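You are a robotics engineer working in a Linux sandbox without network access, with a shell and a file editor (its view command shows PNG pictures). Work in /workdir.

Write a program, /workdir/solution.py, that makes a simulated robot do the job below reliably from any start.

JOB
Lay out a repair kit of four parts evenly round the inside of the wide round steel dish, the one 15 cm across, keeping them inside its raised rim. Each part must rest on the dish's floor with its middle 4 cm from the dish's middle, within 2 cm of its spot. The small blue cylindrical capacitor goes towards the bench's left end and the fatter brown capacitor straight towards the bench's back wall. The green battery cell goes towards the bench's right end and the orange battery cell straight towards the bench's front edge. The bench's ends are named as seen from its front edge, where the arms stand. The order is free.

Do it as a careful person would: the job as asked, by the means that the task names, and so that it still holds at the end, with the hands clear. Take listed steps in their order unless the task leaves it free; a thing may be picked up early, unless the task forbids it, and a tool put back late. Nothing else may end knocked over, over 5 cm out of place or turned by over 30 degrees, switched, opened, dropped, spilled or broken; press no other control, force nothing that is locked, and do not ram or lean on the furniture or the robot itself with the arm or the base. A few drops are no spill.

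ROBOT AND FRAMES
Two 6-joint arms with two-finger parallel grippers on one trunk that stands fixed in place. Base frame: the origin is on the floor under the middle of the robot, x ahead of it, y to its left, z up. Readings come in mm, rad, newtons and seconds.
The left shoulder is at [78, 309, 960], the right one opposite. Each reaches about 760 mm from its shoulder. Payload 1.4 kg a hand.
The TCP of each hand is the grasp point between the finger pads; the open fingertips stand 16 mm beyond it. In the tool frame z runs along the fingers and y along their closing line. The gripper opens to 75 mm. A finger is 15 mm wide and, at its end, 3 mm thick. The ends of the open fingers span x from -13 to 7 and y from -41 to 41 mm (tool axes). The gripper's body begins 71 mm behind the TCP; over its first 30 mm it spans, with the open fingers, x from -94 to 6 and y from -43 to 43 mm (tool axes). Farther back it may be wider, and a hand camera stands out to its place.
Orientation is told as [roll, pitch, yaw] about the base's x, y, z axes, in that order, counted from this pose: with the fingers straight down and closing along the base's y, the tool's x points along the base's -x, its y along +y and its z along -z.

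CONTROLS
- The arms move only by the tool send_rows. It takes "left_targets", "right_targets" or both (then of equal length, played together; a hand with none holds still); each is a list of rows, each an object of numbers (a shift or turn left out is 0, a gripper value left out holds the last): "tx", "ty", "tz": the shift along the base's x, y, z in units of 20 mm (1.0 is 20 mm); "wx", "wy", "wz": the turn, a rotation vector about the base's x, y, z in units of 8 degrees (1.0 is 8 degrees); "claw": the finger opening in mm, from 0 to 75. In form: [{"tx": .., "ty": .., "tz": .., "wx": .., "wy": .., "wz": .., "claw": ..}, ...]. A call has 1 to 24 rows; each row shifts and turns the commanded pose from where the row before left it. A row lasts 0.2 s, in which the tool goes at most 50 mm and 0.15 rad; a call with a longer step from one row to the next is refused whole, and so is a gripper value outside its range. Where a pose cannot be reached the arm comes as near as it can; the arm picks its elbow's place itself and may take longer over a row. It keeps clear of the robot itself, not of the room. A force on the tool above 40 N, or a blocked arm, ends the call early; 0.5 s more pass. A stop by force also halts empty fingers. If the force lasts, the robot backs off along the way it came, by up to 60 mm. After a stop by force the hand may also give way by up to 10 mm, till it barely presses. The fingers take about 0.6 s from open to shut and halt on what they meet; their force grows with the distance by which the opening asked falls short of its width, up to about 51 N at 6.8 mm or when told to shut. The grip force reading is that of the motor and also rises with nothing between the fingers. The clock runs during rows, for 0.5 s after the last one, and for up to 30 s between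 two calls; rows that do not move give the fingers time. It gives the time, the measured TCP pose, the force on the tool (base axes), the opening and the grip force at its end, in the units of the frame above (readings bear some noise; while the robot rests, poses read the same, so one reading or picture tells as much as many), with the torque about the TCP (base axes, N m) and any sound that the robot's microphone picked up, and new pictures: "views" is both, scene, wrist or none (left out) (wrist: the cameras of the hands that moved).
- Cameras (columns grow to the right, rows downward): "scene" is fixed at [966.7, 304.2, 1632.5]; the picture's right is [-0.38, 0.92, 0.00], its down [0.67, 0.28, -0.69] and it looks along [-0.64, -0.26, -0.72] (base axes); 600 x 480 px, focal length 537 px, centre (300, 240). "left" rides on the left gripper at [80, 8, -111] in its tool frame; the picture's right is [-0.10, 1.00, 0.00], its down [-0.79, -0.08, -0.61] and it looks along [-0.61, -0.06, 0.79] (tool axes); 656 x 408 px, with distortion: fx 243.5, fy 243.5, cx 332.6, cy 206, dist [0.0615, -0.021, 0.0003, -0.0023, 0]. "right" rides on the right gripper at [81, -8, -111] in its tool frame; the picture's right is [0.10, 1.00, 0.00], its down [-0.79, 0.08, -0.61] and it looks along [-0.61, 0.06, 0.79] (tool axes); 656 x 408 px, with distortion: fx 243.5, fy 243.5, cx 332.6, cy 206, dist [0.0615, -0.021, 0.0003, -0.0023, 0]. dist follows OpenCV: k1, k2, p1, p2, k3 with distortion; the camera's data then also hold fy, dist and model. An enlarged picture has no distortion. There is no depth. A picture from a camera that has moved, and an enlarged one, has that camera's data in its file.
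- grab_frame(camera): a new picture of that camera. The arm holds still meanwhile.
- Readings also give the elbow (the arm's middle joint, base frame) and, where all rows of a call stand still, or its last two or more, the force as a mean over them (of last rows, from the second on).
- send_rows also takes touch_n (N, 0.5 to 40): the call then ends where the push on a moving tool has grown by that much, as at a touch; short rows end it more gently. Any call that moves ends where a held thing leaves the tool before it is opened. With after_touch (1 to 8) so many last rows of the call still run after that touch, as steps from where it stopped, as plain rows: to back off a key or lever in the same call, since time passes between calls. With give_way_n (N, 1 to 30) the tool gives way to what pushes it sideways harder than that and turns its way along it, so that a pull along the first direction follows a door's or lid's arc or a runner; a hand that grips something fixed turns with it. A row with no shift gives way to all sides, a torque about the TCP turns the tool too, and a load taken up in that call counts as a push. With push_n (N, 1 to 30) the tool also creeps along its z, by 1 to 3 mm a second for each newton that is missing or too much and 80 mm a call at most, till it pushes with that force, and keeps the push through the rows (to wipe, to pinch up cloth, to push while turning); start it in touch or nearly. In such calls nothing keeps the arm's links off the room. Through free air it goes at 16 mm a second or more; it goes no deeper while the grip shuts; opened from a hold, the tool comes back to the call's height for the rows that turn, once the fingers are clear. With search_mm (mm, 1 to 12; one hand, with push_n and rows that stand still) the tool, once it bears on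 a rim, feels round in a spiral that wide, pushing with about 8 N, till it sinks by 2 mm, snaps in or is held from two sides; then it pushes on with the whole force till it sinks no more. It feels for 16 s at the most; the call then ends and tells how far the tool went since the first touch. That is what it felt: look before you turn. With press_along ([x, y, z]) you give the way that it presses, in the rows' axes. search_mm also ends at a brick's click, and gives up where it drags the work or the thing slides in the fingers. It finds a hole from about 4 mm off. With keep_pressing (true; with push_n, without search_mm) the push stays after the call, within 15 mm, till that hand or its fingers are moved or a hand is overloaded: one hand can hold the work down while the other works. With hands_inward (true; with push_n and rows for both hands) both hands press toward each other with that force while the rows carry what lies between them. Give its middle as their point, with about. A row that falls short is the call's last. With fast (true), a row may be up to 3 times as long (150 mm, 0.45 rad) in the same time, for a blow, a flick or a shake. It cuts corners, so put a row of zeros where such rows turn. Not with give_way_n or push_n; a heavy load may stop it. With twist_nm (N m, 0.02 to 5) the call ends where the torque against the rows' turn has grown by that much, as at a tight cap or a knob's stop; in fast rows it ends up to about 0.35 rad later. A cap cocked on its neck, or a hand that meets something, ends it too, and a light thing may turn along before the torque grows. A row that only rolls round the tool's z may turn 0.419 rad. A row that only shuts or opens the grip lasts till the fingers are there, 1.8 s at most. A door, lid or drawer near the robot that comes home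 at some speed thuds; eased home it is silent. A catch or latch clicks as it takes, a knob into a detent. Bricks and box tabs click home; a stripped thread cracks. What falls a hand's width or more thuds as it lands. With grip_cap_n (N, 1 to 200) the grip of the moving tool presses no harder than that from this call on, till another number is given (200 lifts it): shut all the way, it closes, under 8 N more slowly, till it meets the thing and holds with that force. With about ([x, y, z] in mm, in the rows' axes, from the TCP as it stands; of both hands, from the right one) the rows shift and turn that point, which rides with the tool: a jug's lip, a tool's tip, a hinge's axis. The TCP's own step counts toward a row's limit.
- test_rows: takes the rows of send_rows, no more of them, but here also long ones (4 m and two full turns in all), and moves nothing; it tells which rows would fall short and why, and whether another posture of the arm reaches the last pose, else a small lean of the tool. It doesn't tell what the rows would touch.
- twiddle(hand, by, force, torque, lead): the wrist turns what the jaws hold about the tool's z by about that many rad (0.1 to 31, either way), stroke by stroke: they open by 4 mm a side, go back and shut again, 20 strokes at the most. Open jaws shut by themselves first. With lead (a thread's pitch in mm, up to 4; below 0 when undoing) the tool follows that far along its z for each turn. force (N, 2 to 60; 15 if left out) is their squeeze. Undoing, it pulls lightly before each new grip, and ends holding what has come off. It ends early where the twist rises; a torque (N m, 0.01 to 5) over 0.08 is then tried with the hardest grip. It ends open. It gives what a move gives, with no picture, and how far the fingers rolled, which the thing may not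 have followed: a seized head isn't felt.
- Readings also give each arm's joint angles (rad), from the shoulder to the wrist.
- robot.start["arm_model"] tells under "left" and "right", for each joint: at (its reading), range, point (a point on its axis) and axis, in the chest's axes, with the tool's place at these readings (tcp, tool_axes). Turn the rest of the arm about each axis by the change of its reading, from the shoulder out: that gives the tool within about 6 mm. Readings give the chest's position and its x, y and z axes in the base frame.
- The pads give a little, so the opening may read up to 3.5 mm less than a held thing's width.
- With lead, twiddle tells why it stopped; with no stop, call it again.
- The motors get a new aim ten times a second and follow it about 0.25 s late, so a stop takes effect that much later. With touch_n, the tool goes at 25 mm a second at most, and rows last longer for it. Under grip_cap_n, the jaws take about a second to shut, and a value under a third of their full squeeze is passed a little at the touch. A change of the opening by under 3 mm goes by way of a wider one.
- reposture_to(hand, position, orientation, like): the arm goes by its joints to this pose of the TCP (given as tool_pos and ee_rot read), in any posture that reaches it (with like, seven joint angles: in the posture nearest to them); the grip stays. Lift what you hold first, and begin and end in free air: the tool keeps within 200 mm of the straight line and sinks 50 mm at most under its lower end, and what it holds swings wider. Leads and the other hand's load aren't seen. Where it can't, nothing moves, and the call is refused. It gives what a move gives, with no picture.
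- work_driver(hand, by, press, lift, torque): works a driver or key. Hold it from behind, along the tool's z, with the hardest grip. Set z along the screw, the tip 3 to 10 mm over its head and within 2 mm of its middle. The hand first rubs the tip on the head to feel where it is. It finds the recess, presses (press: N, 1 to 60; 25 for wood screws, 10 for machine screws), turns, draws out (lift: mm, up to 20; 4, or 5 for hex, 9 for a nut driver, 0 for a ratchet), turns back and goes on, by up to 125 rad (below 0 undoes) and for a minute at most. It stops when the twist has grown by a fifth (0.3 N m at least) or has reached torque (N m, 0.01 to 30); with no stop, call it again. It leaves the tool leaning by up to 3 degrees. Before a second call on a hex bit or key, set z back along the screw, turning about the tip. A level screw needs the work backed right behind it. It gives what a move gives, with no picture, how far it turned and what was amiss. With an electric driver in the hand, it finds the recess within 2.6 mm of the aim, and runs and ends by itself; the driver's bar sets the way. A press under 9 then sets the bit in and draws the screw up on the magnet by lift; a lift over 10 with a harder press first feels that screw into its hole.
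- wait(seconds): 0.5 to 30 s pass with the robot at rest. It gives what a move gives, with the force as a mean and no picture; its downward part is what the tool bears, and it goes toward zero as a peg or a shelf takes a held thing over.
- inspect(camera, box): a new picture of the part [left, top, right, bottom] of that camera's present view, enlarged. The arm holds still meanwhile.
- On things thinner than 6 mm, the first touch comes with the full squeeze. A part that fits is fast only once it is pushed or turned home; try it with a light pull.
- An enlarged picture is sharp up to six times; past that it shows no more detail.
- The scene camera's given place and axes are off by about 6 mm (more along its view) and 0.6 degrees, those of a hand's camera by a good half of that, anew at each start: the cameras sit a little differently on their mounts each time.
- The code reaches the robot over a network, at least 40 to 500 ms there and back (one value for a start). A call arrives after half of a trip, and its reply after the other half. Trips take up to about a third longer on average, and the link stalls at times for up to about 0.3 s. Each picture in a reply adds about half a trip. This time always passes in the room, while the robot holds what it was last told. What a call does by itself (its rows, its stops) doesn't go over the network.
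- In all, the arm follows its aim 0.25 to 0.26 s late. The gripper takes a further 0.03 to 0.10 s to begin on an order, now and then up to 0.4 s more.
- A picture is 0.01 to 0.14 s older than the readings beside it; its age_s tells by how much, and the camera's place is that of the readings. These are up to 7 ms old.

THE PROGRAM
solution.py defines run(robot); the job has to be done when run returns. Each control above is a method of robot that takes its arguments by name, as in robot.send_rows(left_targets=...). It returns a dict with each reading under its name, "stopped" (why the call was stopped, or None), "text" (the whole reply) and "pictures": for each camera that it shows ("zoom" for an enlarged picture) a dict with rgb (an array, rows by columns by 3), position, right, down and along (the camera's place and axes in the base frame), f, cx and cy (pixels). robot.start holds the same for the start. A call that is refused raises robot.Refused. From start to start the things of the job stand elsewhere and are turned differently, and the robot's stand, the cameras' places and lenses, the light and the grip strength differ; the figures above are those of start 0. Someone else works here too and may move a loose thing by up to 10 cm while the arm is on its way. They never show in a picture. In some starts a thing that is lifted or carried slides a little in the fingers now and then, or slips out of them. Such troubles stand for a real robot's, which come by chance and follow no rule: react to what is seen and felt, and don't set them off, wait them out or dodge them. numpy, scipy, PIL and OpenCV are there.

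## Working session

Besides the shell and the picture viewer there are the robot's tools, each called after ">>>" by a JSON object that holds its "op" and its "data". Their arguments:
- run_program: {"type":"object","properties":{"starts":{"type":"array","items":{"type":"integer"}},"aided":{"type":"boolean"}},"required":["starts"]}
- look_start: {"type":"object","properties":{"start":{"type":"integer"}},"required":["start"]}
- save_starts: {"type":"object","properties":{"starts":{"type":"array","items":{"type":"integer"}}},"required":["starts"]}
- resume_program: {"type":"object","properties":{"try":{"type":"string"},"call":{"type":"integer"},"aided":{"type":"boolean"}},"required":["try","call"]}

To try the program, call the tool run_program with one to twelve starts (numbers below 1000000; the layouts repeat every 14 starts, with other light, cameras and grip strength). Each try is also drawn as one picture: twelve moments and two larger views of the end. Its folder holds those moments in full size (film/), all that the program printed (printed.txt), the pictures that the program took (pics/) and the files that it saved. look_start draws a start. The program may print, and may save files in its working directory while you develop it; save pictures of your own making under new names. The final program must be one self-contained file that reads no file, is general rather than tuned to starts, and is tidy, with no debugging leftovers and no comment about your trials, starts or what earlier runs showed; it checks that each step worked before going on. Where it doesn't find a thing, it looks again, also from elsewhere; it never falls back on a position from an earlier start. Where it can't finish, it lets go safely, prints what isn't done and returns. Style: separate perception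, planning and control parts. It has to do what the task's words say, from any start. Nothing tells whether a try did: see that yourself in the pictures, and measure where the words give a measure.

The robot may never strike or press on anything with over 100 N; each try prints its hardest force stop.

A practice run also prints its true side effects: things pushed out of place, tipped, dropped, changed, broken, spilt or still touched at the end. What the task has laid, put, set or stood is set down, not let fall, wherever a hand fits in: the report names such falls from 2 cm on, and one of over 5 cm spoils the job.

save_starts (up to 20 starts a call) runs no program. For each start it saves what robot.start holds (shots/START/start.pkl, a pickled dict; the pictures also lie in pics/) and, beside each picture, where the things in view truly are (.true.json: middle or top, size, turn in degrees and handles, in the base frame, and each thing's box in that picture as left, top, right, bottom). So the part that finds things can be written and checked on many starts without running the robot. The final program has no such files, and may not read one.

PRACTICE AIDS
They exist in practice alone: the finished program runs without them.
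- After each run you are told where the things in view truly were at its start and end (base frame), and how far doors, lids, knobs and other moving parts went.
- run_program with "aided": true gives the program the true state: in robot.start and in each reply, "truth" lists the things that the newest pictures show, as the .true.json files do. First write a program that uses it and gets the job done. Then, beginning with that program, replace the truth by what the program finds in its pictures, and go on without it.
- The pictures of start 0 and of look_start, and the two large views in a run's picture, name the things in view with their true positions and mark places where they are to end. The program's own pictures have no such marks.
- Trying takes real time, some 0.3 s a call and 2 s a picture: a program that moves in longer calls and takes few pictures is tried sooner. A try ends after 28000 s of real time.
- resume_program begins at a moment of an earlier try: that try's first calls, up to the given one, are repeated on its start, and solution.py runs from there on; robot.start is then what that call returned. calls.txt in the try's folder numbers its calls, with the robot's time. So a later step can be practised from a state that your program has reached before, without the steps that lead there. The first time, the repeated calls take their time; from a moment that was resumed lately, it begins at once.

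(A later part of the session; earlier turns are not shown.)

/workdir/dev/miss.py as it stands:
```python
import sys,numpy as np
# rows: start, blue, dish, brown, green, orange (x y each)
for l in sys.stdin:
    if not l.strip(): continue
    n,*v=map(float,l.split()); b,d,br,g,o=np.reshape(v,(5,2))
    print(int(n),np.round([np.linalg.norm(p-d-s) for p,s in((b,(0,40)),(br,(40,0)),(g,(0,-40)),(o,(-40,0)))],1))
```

View /workdir/runs/024_start559639/film.png

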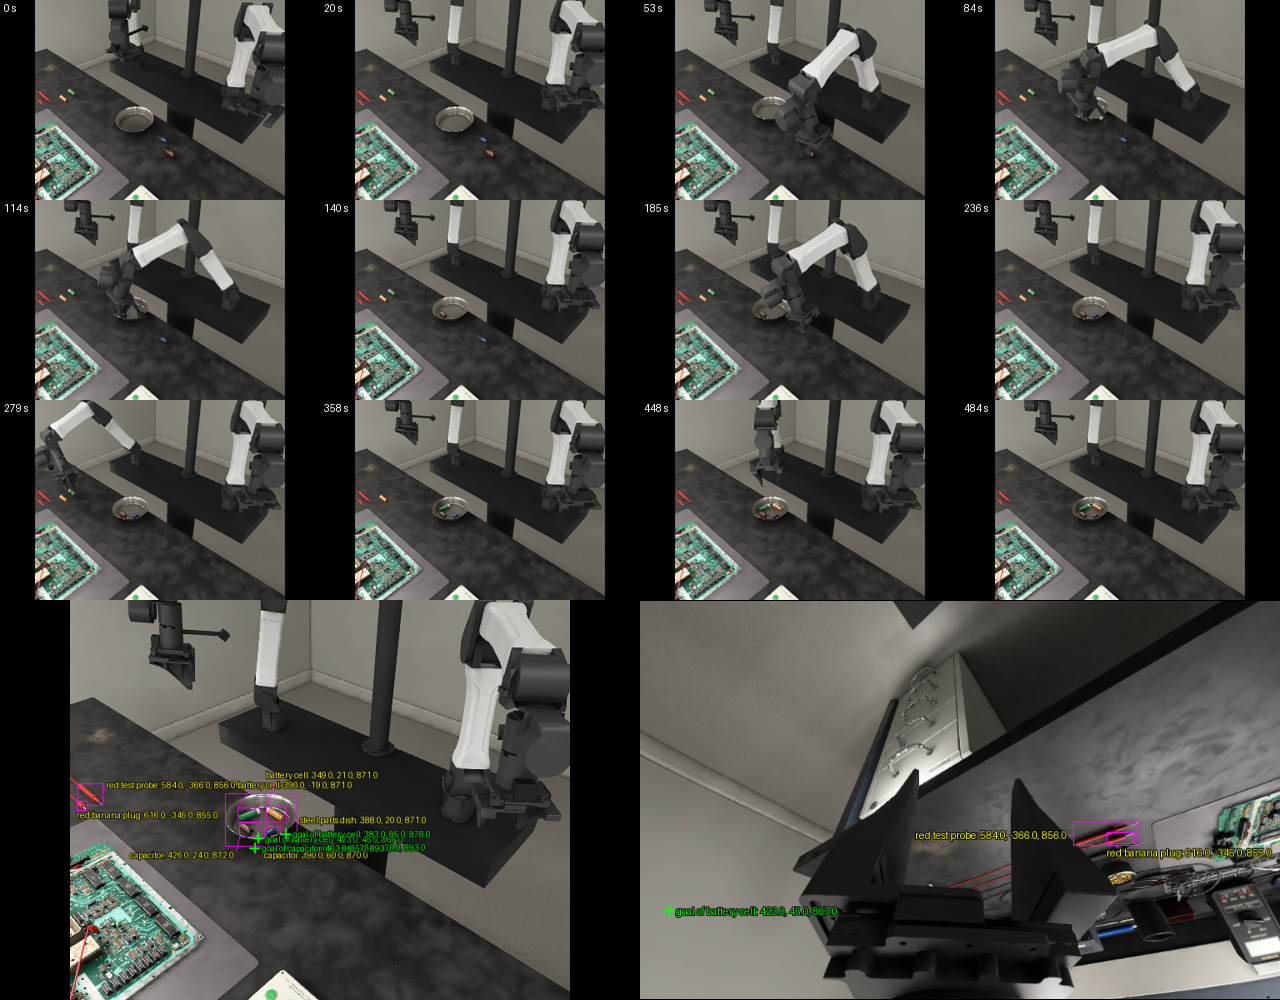

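View /workdir/runs/024_start736650/film.png

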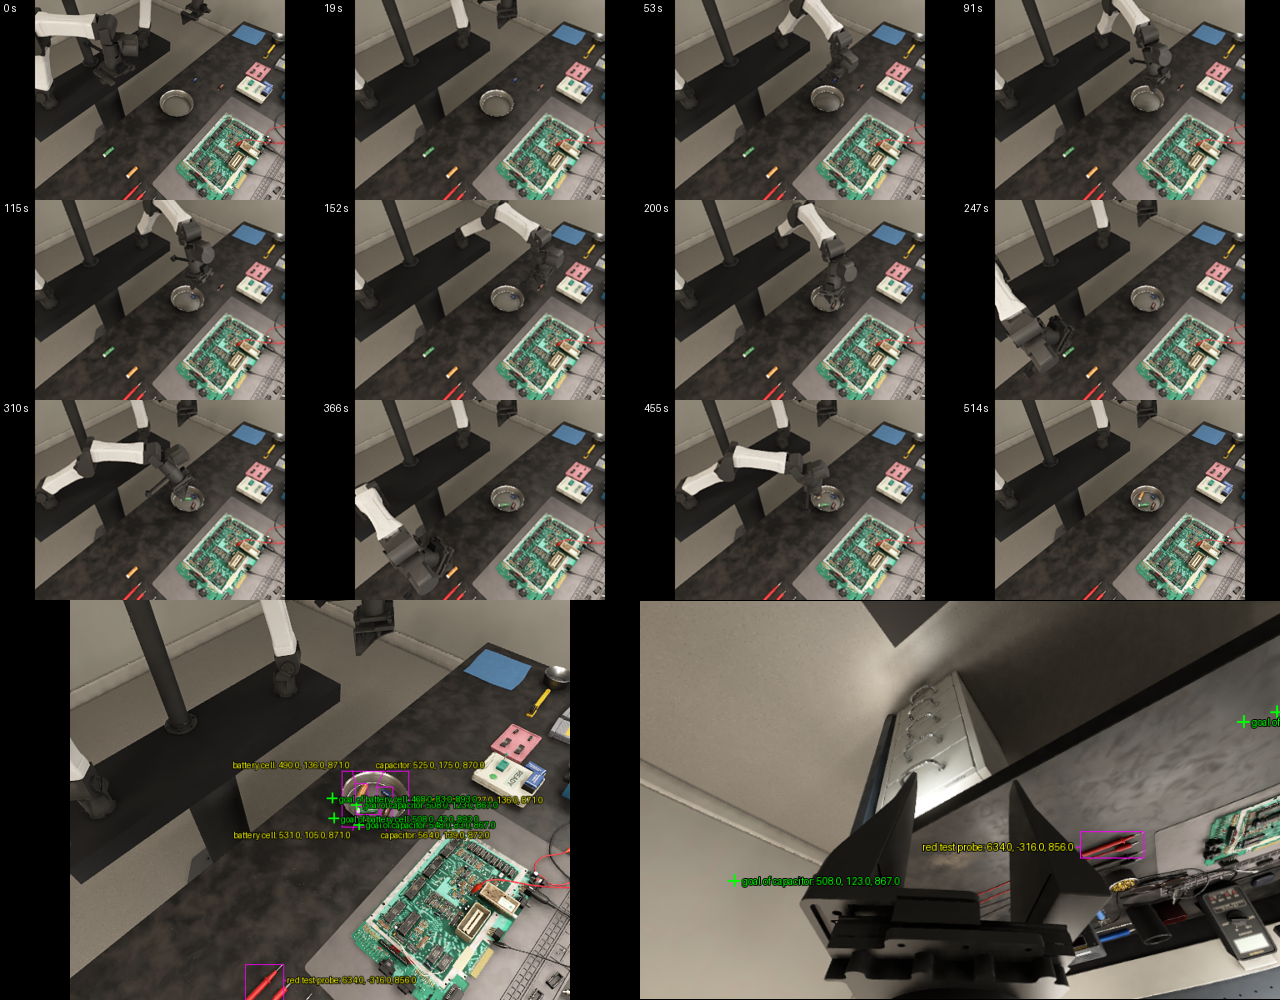

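>>> {"op": "run_program", "data": {"starts": [578235,853012,217095,519095,179532,475295,799278,819286,297876,326146,143655,867013]}}

```text
start 578235: the program ran to its end; ended at 462 s after 287 calls; force stops 0; side effects: none; picture: runs/025_start578235/film.png
truly, at the start (base frame, mm): capacitor middle [380.0, 174.0, 856.0], turned -90.0 degrees; steel parts dish middle [428.0, -138.0, 871.0], turned -90.0 degrees; capacitor middle [498.0, 310.0, 858.0], turned -90.0 degrees; battery cell middle [441.0, -365.0, 857.0], turned -90.0 degrees; battery cell middle [524.0, -376.0, 857.0], turned -90.0 degrees; windowed chip middle [653.0, 428.0, 859.0], turned -92.0 degrees; spare memory chip middle [652.0, 485.0, 858.0], turned -95.0 degrees; blue wiping cloth middle [474.0, 728.0, 851.0]; chip tray middle [672.0, 450.0, 854.0], turned -90.0 degrees; tester socket lever middle [685.0, 339.0, 901.0], turned to 0.0 degrees (shut 0.0, open 85.0); windowed chip middle [691.0, 428.0, 859.0], turned -87.0 degrees; spare memory chip middle [692.0, 485.0, 858.0], turned -86.0 degrees; flux brush middle [642.0, 650.0, 860.0], turned -86.0 degrees; test key middle [692.0, 280.0, 878.0], slid to -0.0 (shut 0.0, open 2.0)
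truly, at the end (base frame, mm): capacitor middle [477.0, -24.0, 870.0], turned 11.0 degrees; steel parts dish middle [479.0, -66.0, 871.0], turned -94.0 degrees; capacitor middle [523.0, -70.0, 872.0], turned -68.0 degrees; battery cell middle [483.0, -102.0, 871.0], turned -178.0 degrees; battery cell middle [437.0, -66.0, 871.0], turned 103.0 degrees; blue wiping cloth middle [474.0, 728.0, 851.0]; red test probe middle [634.0, -416.0, 856.0], turned -90.0 degrees
truly, parts that move: tester socket lever turns from 0 (shut) to 85 (open) degrees: 0 at the start, 0 to 0 on the way, 0 at the end; test key slides from 0 (shut) to 2 (open) mm: -0 at the start, -0 to -0 on the way, -0 at the end; eraser timer dial turns from 0 (shut) to 270 (open) degrees: 0 at the start, 0 to 0 on the way, 0 at the end; colour trimmer turns from 0 (shut) to 240 (open) degrees: 40 at the start, 40 to 40 on the way, 40 at the end
All four parts lie on their spots.

start 853012: the program ran to its end; ended at 453 s after 301 calls; force stops 0; side effects: none; picture: runs/025_start853012/film.png
truly, at the start (base frame, mm): capacitor middle [465.0, 205.0, 856.0], turned -90.0 degrees; steel parts dish middle [434.0, -14.0, 871.0], turned -90.0 degrees; capacitor middle [603.0, 193.0, 858.0], turned -90.0 degrees; battery cell middle [423.0, -374.0, 857.0], turned -90.0 degrees; battery cell middle [592.0, -359.0, 857.0], turned -90.0 degrees; blue wiping cloth middle [474.0, 728.0, 851.0]; windowed chip middle [653.0, 428.0, 859.0], turned -92.0 degrees; spare memory chip middle [652.0, 485.0, 858.0], turned -95.0 degrees; chip tray middle [672.0, 450.0, 854.0], turned -90.0 degrees; tester socket lever middle [685.0, 339.0, 901.0], turned to 0.0 degrees (shut 0.0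, open 85.0); windowed chip middle [691.0, 428.0, 859.0], turned -87.0 degrees; flux brush middle [642.0, 650.0, 860.0], turned -86.0 degrees; spare memory chip middle [692.0, 485.0, 858.0], turned -86.0 degrees
truly, at the end (base frame, mm): capacitor middle [432.0, 25.0, 870.0], turned 179.0 degrees; steel parts dish middle [434.0, -14.0, 871.0], turned -90.0 degrees; capacitor middle [472.0, -17.0, 872.0], turned -90.0 degrees; battery cell middle [437.0, -57.0, 871.0], turned -9.0 degrees; battery cell middle [394.0, -12.0, 871.0], turned 90.0 degrees; red test probe middle [634.0, -416.0, 856.0], turned -90.0 degrees
truly, parts that move: tester socket lever turns from 0 (shut) to 85 (open) degrees: 0 at the start, 0 to 0 on the way, 0 at the end; test key slides from 0 (shut) to 2 (open) mm: -0 at the start, -0 to -0 on the way, -0 at the end; colour trimmer turns from 0 (shut) to 240 (open) degrees: 40 at the start, 40 to 40 on the way, 40 at the end; top tool cabinet drawer slides from 0 (shut) to 335 (open) mm: 0 at the start, 0 to 0 on the way, 0 at the end
All four parts lie on their spots.

start 217095: the program ran to its end; ended at 390 s after 276 calls; force stops 0; side effects: none; picture: runs/025_start217095/film.png
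truly, at the start (base frame, mm): capacitor middle [441.0, 247.0, 856.0], turned -90.0 degrees; steel parts dish middle [486.0, -29.0, 871.0], turned -90.0 degrees; capacitor middle [548.0, 196.0, 858.0], turned -90.0 degrees; battery cell middle [526.0, -332.0, 857.0], turned -90.0 degrees; battery cell middle [632.0, -323.0, 857.0], turned -90.0 degrees
truly, at the end (base frame, mm): capacitor middle [481.0, 12.0, 870.0], turned 167.0 degrees; steel parts dish middle [486.0, -29.0, 871.0], turned -90.0 degrees; capacitor middle [526.0, -33.0, 872.0], turned -71.0 degrees; battery cell middle [486.0, -68.0, 871.0], turned -9.0 degrees; battery cell middle [443.0, -29.0, 871.0], turned 91.0 degrees
truly, parts that move: tester socket lever turns from 0 (shut) to 85 (open) degrees: 0 at the start, 0 to 0 on the way, 0 at the end; colour trimmer turns from 0 (shut) to 240 (open) degrees: 40 at the start, 40 to 40 on the way, 40 at the end; test key slides from 0 (shut) to 2 (open) mm: -0 at the start, -0 to -0 on the way, -0 at the end; eraser timer dial turns from 0 (shut) to 270 (open) degrees: 0 at the start, 0 to 0 on the way, 0 at the end
All four parts lie on their spots.

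start 519095: the program ran to its end; ended at 428 s after 285 calls; force stops 0; side effects: none; picture: runs/025_start519095/film.png
truly, at the start (base frame, mm): capacitor middle [407.0, 216.0, 856.0], turned -90.0 degrees; steel parts dish middle [423.0, 85.0, 871.0], turned -90.0 degrees; capacitor middle [439.0, 278.0, 858.0], turned -90.0 degrees; battery cell middle [478.0, -306.0, 857.0], turned -90.0 degrees; battery cell middle [531.0, -289.0, 857.0], turned -90.0 degrees; video chip middle [672.0, 101.0, 861.0], turned -90.0 degrees; colour trimmer middle [683.0, 144.0, 860.0], turned to 40.0 degrees (shut 0.0, open 240.0); test key middle [642.0, 330.0, 878.0], slid to -0.0 (shut 0.0, open 2.0); display chip middle [672.0, 37.0, 861.0], turned -90.0 degrees; tester socket lever middle [635.0, 389.0, 901.0], turned to 0.0 degrees (shut 0.0, open 85.0); U16 memory chip middle [704.0, 136.0, 861.0], turned -90.0 degrees; processor chip middle [672.0, -26.0, 861.0], turned -90.0 degrees; U15 memory chip middle [717.0, 136.0, 861.0], turned -90.0 degrees
truly, at the end (base frame, mm): capacitor middle [423.0, 126.0, 870.0], turned 11.0 degrees; steel parts dish middle [423.0, 85.0, 871.0], turned -90.0 degrees; capacitor middle [460.0, 89.0, 872.0], turned 89.0 degrees; battery cell middle [422.0, 45.0, 871.0], turned 170.0 degrees; battery cell middle [381.0, 81.0, 871.0], turned -81.0 degrees; red test probe middle [584.0, -366.0, 856.0], turned -90.0 degrees; red banana plug middle [616.0, -345.0, 855.0], turned 63.0 degrees
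truly, parts that move: colour trimmer turns from 0 (shut) to 240 (open) degrees: 40 at the start, 40 to 40 on the way, 40 at the end; test key slides from 0 (shut) to 2 (open) mm: -0 at the start, -0 to -0 on the way, -0 at the end; tester socket lever turns from 0 (shut) to 85 (open) degrees: 0 at the start, 0 to 0 on the way, 0 at the end
All four parts lie on their spots.

start 179532: the program ran to its end; ended at 438 s after 307 calls; force stops 0; side effects: none; picture: runs/025_start179532/film.png
truly, at the start (base frame, mm): capacitor middle [484.0, 230.0, 856.0], turned -90.0 degrees; steel parts dish middle [564.0, 29.0, 871.0], turned -90.0 degrees; capacitor middle [557.0, 205.0, 858.0], turned -90.0 degrees; battery cell middle [391.0, -283.0, 857.0], turned -90.0 degrees; battery cell middle [476.0, -265.0, 857.0], turned -90.0 degrees; blue wiping cloth middle [474.0, 778.0, 851.0]; windowed chip middle [653.0, 478.0, 859.0], turned -92.0 degrees; spare memory chip middle [652.0, 535.0, 858.0], turned -95.0 degrees; tester socket lever middle [685.0, 389.0, 901.0], turned to 0.0 degrees (shut 0.0, open 85.0); chip tray middle [672.0, 500.0, 854.0], turned -90.0 degrees
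truly, at the end (base frame, mm): capacitor middle [561.0, 68.0, 870.0], turned -168.0 degrees; steel parts dish middle [564.0, 29.0, 871.0], turned -90.0 degrees; capacitor middle [608.0, 31.0, 872.0], turned -66.0 degrees; battery cell middle [563.0, -8.0, 871.0], turned -160.0 degrees; battery cell middle [525.0, 31.0, 871.0], turned -74.0 degrees; red test probe middle [634.0, -366.0, 856.0], turned -90.0 degrees
truly, parts that move: tester socket lever turns from 0 (shut) to 85 (open) degrees: 0 at the start, 0 to 0 on the way, 0 at the end; test key slides from 0 (shut) to 2 (open) mm: -0 at the start, -0 to -0 on the way, -0 at the end; colour trimmer turns from 0 (shut) to 240 (open) degrees: 40 at the start, 40 to 40 on the way, 40 at the end
All four parts lie on their spots.

start 475295: the program ran to its end; ended at 422 s after 295 calls; force stops 0; side effects: none; picture: runs/025_start475295/film.png
truly, at the start (base frame, mm): capacitor middle [555.0, 286.0, 856.0], turned -90.0 degrees; steel parts dish middle [555.0, 69.0, 871.0], turned -90.0 degrees; capacitor middle [615.0, 393.0, 858.0], turned -90.0 degrees; battery cell middle [554.0, -290.0, 857.0], turned -90.0 degrees; battery cell middle [581.0, -276.0, 857.0], turned -90.0 degrees; blue wiping cloth middle [523.0, 778.0, 851.0]
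truly, at the end (base frame, mm): capacitor middle [554.0, 110.0, 870.0], turned 9.0 degrees; steel parts dish middle [555.0, 69.0, 871.0], turned -90.0 degrees; capacitor middle [596.0, 68.0, 872.0], turned 106.0 degrees; battery cell middle [557.0, 39.0, 871.0], turned 41.0 degrees; battery cell middle [523.0, 72.0, 871.0], turned -140.0 degrees
truly, parts that move: test key slides from 0 (shut) to 2 (open) mm: -0 at the start, -0 to -0 on the way, -0 at the end; colour trimmer turns from 0 (shut) to 240 (open) degrees: 40 at the start, 40 to 40 on the way, 40 at the end; tester socket lever turns from 0 (shut) to 85 (open) degrees: 0 at the start, 0 to 0 on the way, 0 at the end; eraser timer dial turns from 0 (shut) to 270 (open) degrees: 0 at the start, 0 to 0 on the way, 0 at the end
All four parts lie on their spots.

start 799278: the program ran to its end; ended at 404 s after 265 calls; force stops 0; side effects: none; picture: runs/025_start799278/film.png
truly, at the start (base frame, mm): capacitor middle [508.0, 259.0, 856.0], turned -90.0 degrees; steel parts dish middle [477.0, 76.0, 871.0], turned -90.0 degrees; capacitor middle [549.0, 244.0, 858.0], turned -90.0 degrees; battery cell middle [407.0, -265.0, 857.0], turned -90.0 degrees; battery cell middle [570.0, -247.0, 857.0], turned -90.0 degrees; windowed chip middle [653.0, 528.0, 859.0], turned -92.0 degrees; spare memory chip middle [652.0, 585.0, 858.0], turned -95.0 degrees; blue wiping cloth middle [474.0, 828.0, 851.0]
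truly, at the end (base frame, mm): capacitor middle [478.0, 116.0, 870.0], turned 10.0 degrees; steel parts dish middle [477.0, 76.0, 871.0], turned -90.0 degrees; capacitor middle [516.0, 68.0, 872.0], turned -81.0 degrees; battery cell middle [480.0, 37.0, 871.0], turned 162.0 degrees; battery cell middle [433.0, 72.0, 871.0], turned -90.0 degrees
truly, parts that move: colour trimmer turns from 0 (shut) to 240 (open) degrees: 40 at the start, 40 to 40 on the way, 40 at the end; test key slides from 0 (shut) to 2 (open) mm: -0 at the start, -0 to -0 on the way, -0 at the end; tester socket lever turns from 0 (shut) to 85 (open) degrees: 0 at the start, 0 to 0 on the way, 0 at the end; top tool cabinet drawer slides from 0 (shut) to 335 (open) mm: 0 at the start, 0 to 0 on the way, 0 at the end
All four parts lie on their spots.

start 819286: the program ran to its end; ended at 405 s after 274 calls; force stops 0; side effects: none; picture: runs/025_start819286/film.png
truly, at the start (base frame, mm): capacitor middle [465.0, 205.0, 856.0], turned -90.0 degrees; steel parts dish middle [434.0, -14.0, 871.0], turned -90.0 degrees; capacitor middle [603.0, 193.0, 858.0], turned -90.0 degrees; battery cell middle [423.0, -374.0, 857.0], turned -90.0 degrees; battery cell middle [592.0, -359.0, 857.0], turned -90.0 degrees; blue wiping cloth middle [474.0, 728.0, 851.0]; windowed chip middle [653.0, 428.0, 859.0], turned -92.0 degrees; spare memory chip middle [652.0, 485.0, 858.0], turned -95.0 degrees; chip tray middle [672.0, 450.0, 854.0], turned -90.0 degrees; tester socket lever middle [685.0, 339.0, 901.0], turned to 0.0 degrees (shut 0.0, open 85.0); windowed chip middle [691.0, 428.0, 859.0], turned -87.0 degrees; flux brush middle [642.0, 650.0, 860.0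], turned -86.0 degrees; spare memory chip middle [692.0, 485.0, 858.0], turned -86.0 degrees
truly, at the end (base frame, mm): capacitor middle [431.0, 27.0, 870.0], turned -179.0 degrees; steel parts dish middle [434.0, -14.0, 871.0], turned -90.0 degrees; capacitor middle [471.0, -12.0, 872.0], turned -76.0 degrees; battery cell middle [430.0, -56.0, 871.0], turned 169.0 degrees; battery cell middle [392.0, -12.0, 871.0], turned 101.0 degrees; blue wiping cloth middle [474.0, 728.0, 851.0]; red test probe middle [634.0, -416.0, 856.0], turned -90.0 degrees
truly, parts that move: tester socket lever turns from 0 (shut) to 85 (open) degrees: 0 at the start, 0 to 0 on the way, 0 at the end; test key slides from 0 (shut) to 2 (open) mm: -0 at the start, -0 to -0 on the way, -0 at the end; colour trimmer turns from 0 (shut) to 240 (open) degrees: 40 at the start, 40 to 40 on the way, 40 at the end; top tool cabinet drawer slides from 0 (shut) to 335 (open) mm: 0 at the start, 0 to 0 on the way, 0 at the end
All four parts lie on their spots.

start 297876: the program ran to its end; ended at 627 s after 349 calls; force stops 0; side effects: none; picture: runs/025_start297876/film.png
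truly, at the start (base frame, mm): capacitor middle [466.0, 269.0, 856.0], turned -90.0 degrees; steel parts dish middle [508.0, 83.0, 871.0], turned -90.0 degrees; capacitor middle [591.0, 317.0, 858.0], turned -90.0 degrees; battery cell middle [455.0, -265.0, 857.0], turned -90.0 degrees; battery cell middle [583.0, -256.0, 857.0], turned -90.0 degrees; windowed chip middle [653.0, 528.0, 859.0], turned -92.0 degrees
truly, at the end (base frame, mm): capacitor middle [506.0, 121.0, 870.0], turned 178.0 degrees; steel parts dish middle [508.0, 83.0, 871.0], turned -90.0 degrees; capacitor middle [546.0, 86.0, 872.0], turned 99.0 degrees; battery cell middle [502.0, 44.0, 871.0], turned 178.0 degrees; battery cell middle [474.0, 82.0, 871.0], turned -118.0 degrees; red test probe middle [634.0, -316.0, 856.0], turned -90.0 degrees
truly, parts that move: colour trimmer turns from 0 (shut) to 240 (open) degrees: 40 at the start, 40 to 40 on the way, 40 at the end; test key slides from 0 (shut) to 2 (open) mm: -0 at the start, -0 to -0 on the way, -0 at the end; tester socket lever turns from 0 (shut) to 85 (open) degrees: 0 at the start, 0 to 0 on the way, 0 at the end
All four parts lie on their spots.

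start 326146: the program ran to its end; ended at 479 s after 289 calls; force stops 0; side effects: none; picture: runs/025_start326146/film.png
truly, at the start (base frame, mm): capacitor middle [531.0, 266.0, 856.0], turned -90.0 degrees; steel parts dish middle [509.0, 93.0, 871.0], turned -90.0 degrees; capacitor middle [591.0, 318.0, 858.0], turned -90.0 degrees; battery cell middle [428.0, -263.0, 857.0], turned -90.0 degrees; battery cell middle [603.0, -262.0, 857.0], turned -90.0 degrees; blue wiping cloth middle [474.0, 828.0, 851.0]; windowed chip middle [653.0, 528.0, 859.0], turned -92.0 degrees
truly, at the end (base frame, mm): capacitor middle [512.0, 133.0, 870.0], turned 1.0 degrees; steel parts dish middle [509.0, 93.0, 871.0], turned -90.0 degrees; capacitor middle [545.0, 96.0, 872.0], turned 110.0 degrees; battery cell middle [509.0, 58.0, 871.0], turned -165.0 degrees; battery cell middle [471.0, 88.0, 871.0], turned -112.0 degrees
truly, parts that move: colour trimmer turns from 0 (shut) to 240 (open) degrees: 40 at the start, 40 to 40 on the way, 40 at the end; test key slides from 0 (shut) to 2 (open) mm: -0 at the start, -0 to -0 on the way, -0 at the end; tester socket lever turns from 0 (shut) to 85 (open) degrees: 0 at the start, 0 to 0 on the way, 0 at the end
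All four parts lie on their spots.

start 143655: the program ran to its end; ended at 464 s after 275 calls; force stops 0; side effects: none; picture: runs/025_start143655/film.png
truly, at the start (base frame, mm): capacitor middle [491.0, 282.0, 856.0], turned -90.0 degrees; steel parts dish middle [499.0, -81.0, 871.0], turned -90.0 degrees; capacitor middle [519.0, 393.0, 858.0], turned -90.0 degrees; battery cell middle [468.0, -274.0, 857.0], turned -90.0 degrees; battery cell middle [596.0, -253.0, 857.0], turned -90.0 degrees; red test probe middle [634.0, -316.0, 856.0], turned -90.0 degrees; red banana plug middle [666.0, -295.0, 855.0], turned 63.0 degrees; tester socket lever middle [685.0, 439.0, 901.0], turned to 0.0 degrees (shut 0.0, open 85.0); chip tray middle [672.0, 550.0, 854.0], turned -90.0 degrees
truly, at the end (base frame, mm): capacitor middle [499.0, -46.0, 870.0], turned -174.0 degrees; steel parts dish middle [499.0, -81.0, 871.0], turned -90.0 degrees; capacitor middle [541.0, -87.0, 872.0], turned 98.0 degrees; battery cell middle [495.0, -122.0, 871.0], turned 177.0 degrees; battery cell middle [455.0, -80.0, 871.0], turned -93.0 degrees; red test probe middle [634.0, -316.0, 856.0], turned -90.0 degrees
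truly, parts that move: tester socket lever turns from 0 (shut) to 85 (open) degrees: 0 at the start, 0 to 0 on the way, 0 at the end; test key slides from 0 (shut) to 2 (open) mm: -0 at the start, -0 to -0 on the way, -0 at the end; eraser timer dial turns from 0 (shut) to 270 (open) degrees: 0 at the start, 0 to 0 on the way, 0 at the end
All four parts lie on their spots.

start 867013: the program ran to its end; ended at 419 s after 275 calls; force stops 0; side effects: none; picture: runs/025_start867013/film.png
truly, at the start (base frame, mm): capacitor middle [380.0, 174.0, 856.0], turned -90.0 degrees; steel parts dish middle [428.0, -138.0, 871.0], turned -90.0 degrees; capacitor middle [498.0, 310.0, 858.0], turned -90.0 degrees; battery cell middle [441.0, -365.0, 857.0], turned -90.0 degrees; battery cell middle [524.0, -376.0, 857.0], turned -90.0 degrees; tester socket lever middle [685.0, 339.0, 901.0], turned to 0.0 degrees (shut 0.0, open 85.0); windowed chip middle [653.0, 428.0, 859.0], turned -92.0 degrees; red test probe middle [634.0, -416.0, 856.0], turned -90.0 degrees; test key middle [692.0, 280.0, 878.0], slid to -0.0 (shut 0.0, open 2.0); red banana plug middle [666.0, -395.0, 855.0], turned 63.0 degrees; spare memory chip middle [652.0, 485.0, 858.0], turned -95.0 degrees; chip tray middle [672.0, 450.0, 854.0], turned -90.0 degrees; windowed chip middle [691.0, 428.0, 859.0], turned -87.0 degrees; memory chip tester middle [718.0, 310.0, 872.0], turned -90.0 degrees
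truly, at the end (base frame, mm): capacitor middle [434.0, -98.0, 870.0], turned 10.0 degrees; steel parts dish middle [428.0, -138.0, 871.0], turned -90.0 degrees; capacitor middle [469.0, -142.0, 872.0], turned -69.0 degrees; battery cell middle [432.0, -174.0, 871.0], turned -177.0 degrees; battery cell middle [385.0, -144.0, 871.0], turned 93.0 degrees; red test probe middle [634.0, -416.0, 856.0], turned -90.0 degrees
truly, parts that move: tester socket lever turns from 0 (shut) to 85 (open) degrees: 0 at the start, 0 to 0 on the way, 0 at the end; test key slides from 0 (shut) to 2 (open) mm: -0 at the start, -0 to -0 on the way, -0 at the end; eraser timer dial turns from 0 (shut) to 270 (open) degrees: 0 at the start, 0 to 0 on the way, 0 at the end
All four parts lie on their spots.
```

```bash
cd /workdir && python dev/miss.py <<'EOF'
578235 477 -24 479 -66 523 -70 483 -102 437 -66
853012 432 25 434 -14 472 -17 437 -57 394 -12
217095 481 12 486 -29 526 -33 486 -68 443 -29
519095 423 126 423 85 460 89 422 45 381 81
179532 561 68 564 29 608 31 563 -8 525 31
475295 554 110 555 69 596 68 557 39 523 72
799278 478 116 477 76 516 68 480 37 433 72
819286 431 27 434 -14 471 -12 430 -56 392 -12
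297876 506 121 508 83 546 86 502 44 474 82
326146 512 133 509 93 545 96 509 58 471 88
143655 499 -46 499 -81 541 -87 495 -122 455 -80
867013 434 -98 428 -138 469 -142 432 -174 385 -144
EOF
cat runs/025_start*/printed.txt | sort | uniq -c; cmp solution.py dev/final_024.py && cmp solution.py runs/025_start867013/solution.py && echo same; tail -5 solution.py; ls runs/025_start578235/pics | tail -12; grep -c . runs/025_start297876/calls.txt; head -5 runs/025_start297876/calls.txt; grep -il "thud\|sound" runs/02[45]_*/calls.txt
```

```text
578235 [2.8 5.7 5.7 2. ]
853012 [2.2 3.6 4.2 2. ]
217095 [5.1 4.  1.  3. ]
519095 [1.  5.  1.  4.5]
179532 [3.2 4.5 3.2 2.2]
475295 [ 1.4  1.4 10.2  8.5]
799278 [1.  8.1 3.2 5.7]
819286 [3.2 3.6 4.5 2.8]
297876 [2.8 3.6 6.1 6.1]
326146 [3.  5.  5.  5.4]
143655 [5.  6.3 4.1 4.1]
867013 [6.  4.1 5.7 6.7]
     12 All four parts lie on their spots.
same
            print(f"Not done: the {kind.name} {state}.")


def run(robot):
    Job(robot).run()
317_zoom.json
317_zoom.png
318_zoom.json
318_zoom.png
319_zoom.json
319_zoom.png
320_zoom.json
320_zoom.png
323_scene.json
323_scene.png
324_zoom.json
324_zoom.png
349
1 3.0 s send_rows
2 7.3 s send_rows
3 7.7 s grab_frame
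4 14.4 s inspect
5 16.3 s inspect
```

View /workdir/runs/025_start578235/film.png

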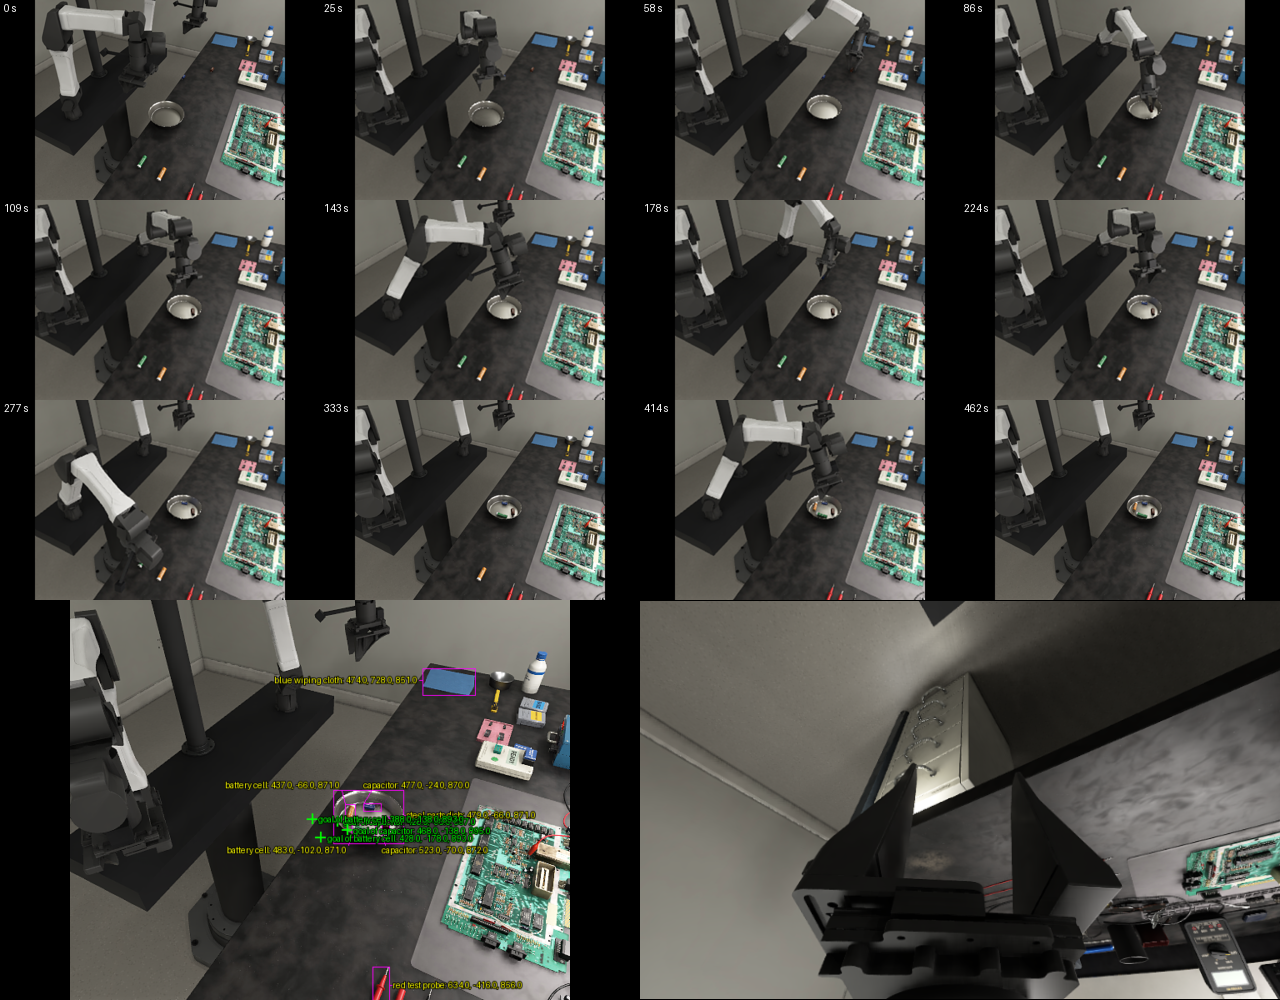

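```bash
cd /workdir && grep -n -i "practice\|debug\|todo\|earlier run\|start [0-9]\|truth\|_note\|_LOG" solution.py; grep -n "print(" solution.py; python - <<'EOF'
import cv2,glob,numpy as np
ims=[]
for r in sorted(glob.glob('runs/02[45]_start*'))[::4]:
    f=sorted(glob.glob(r+'/pics/*_zoom.png'))[-1]; im=cv2.resize(cv2.imread(f),(420,336)); cv2.putText(im,r.split('start')[1],(5,22),0,0.7,(0,255,255),2); ims.append(im)
cv2.imwrite('dev/a.png',np.vstack([np.hstack(ims[:3]),np.hstack(ims[3:6])]))
EOF
```

```text
1155:                print("All four parts lie on their spots.")
1498:            print(f"Setback: {trouble}.")
1521:            print(f"Not done: the {kind.name} {state}.")
```

View /workdir/dev/a.png

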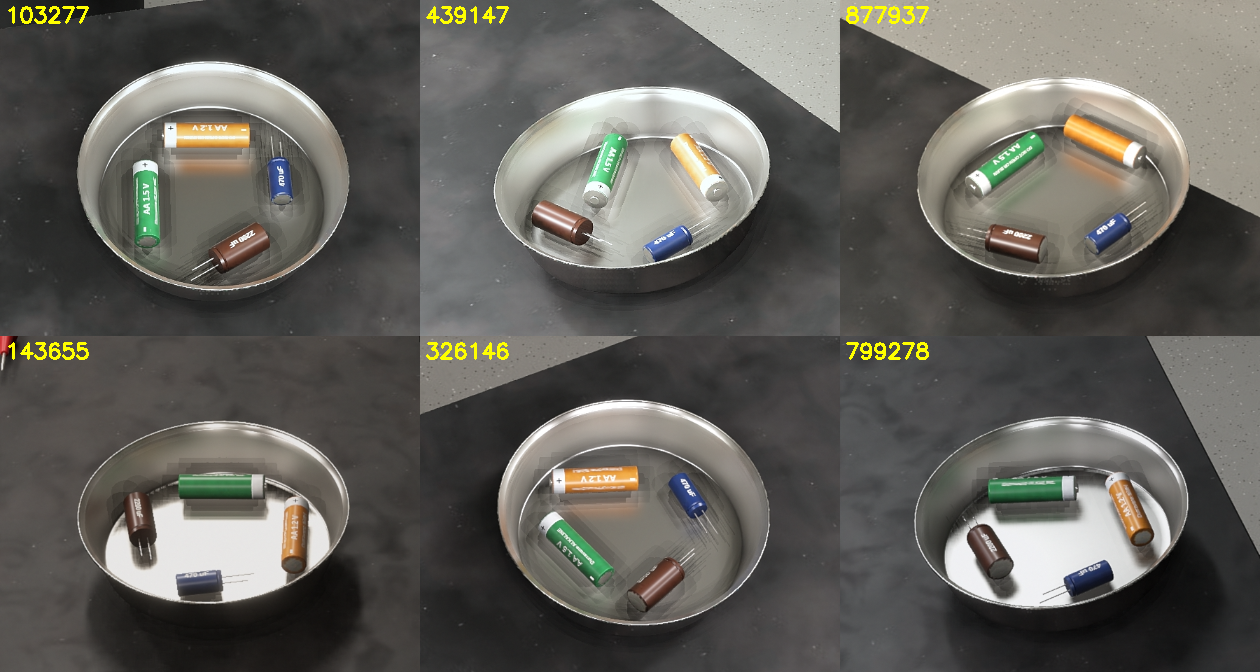

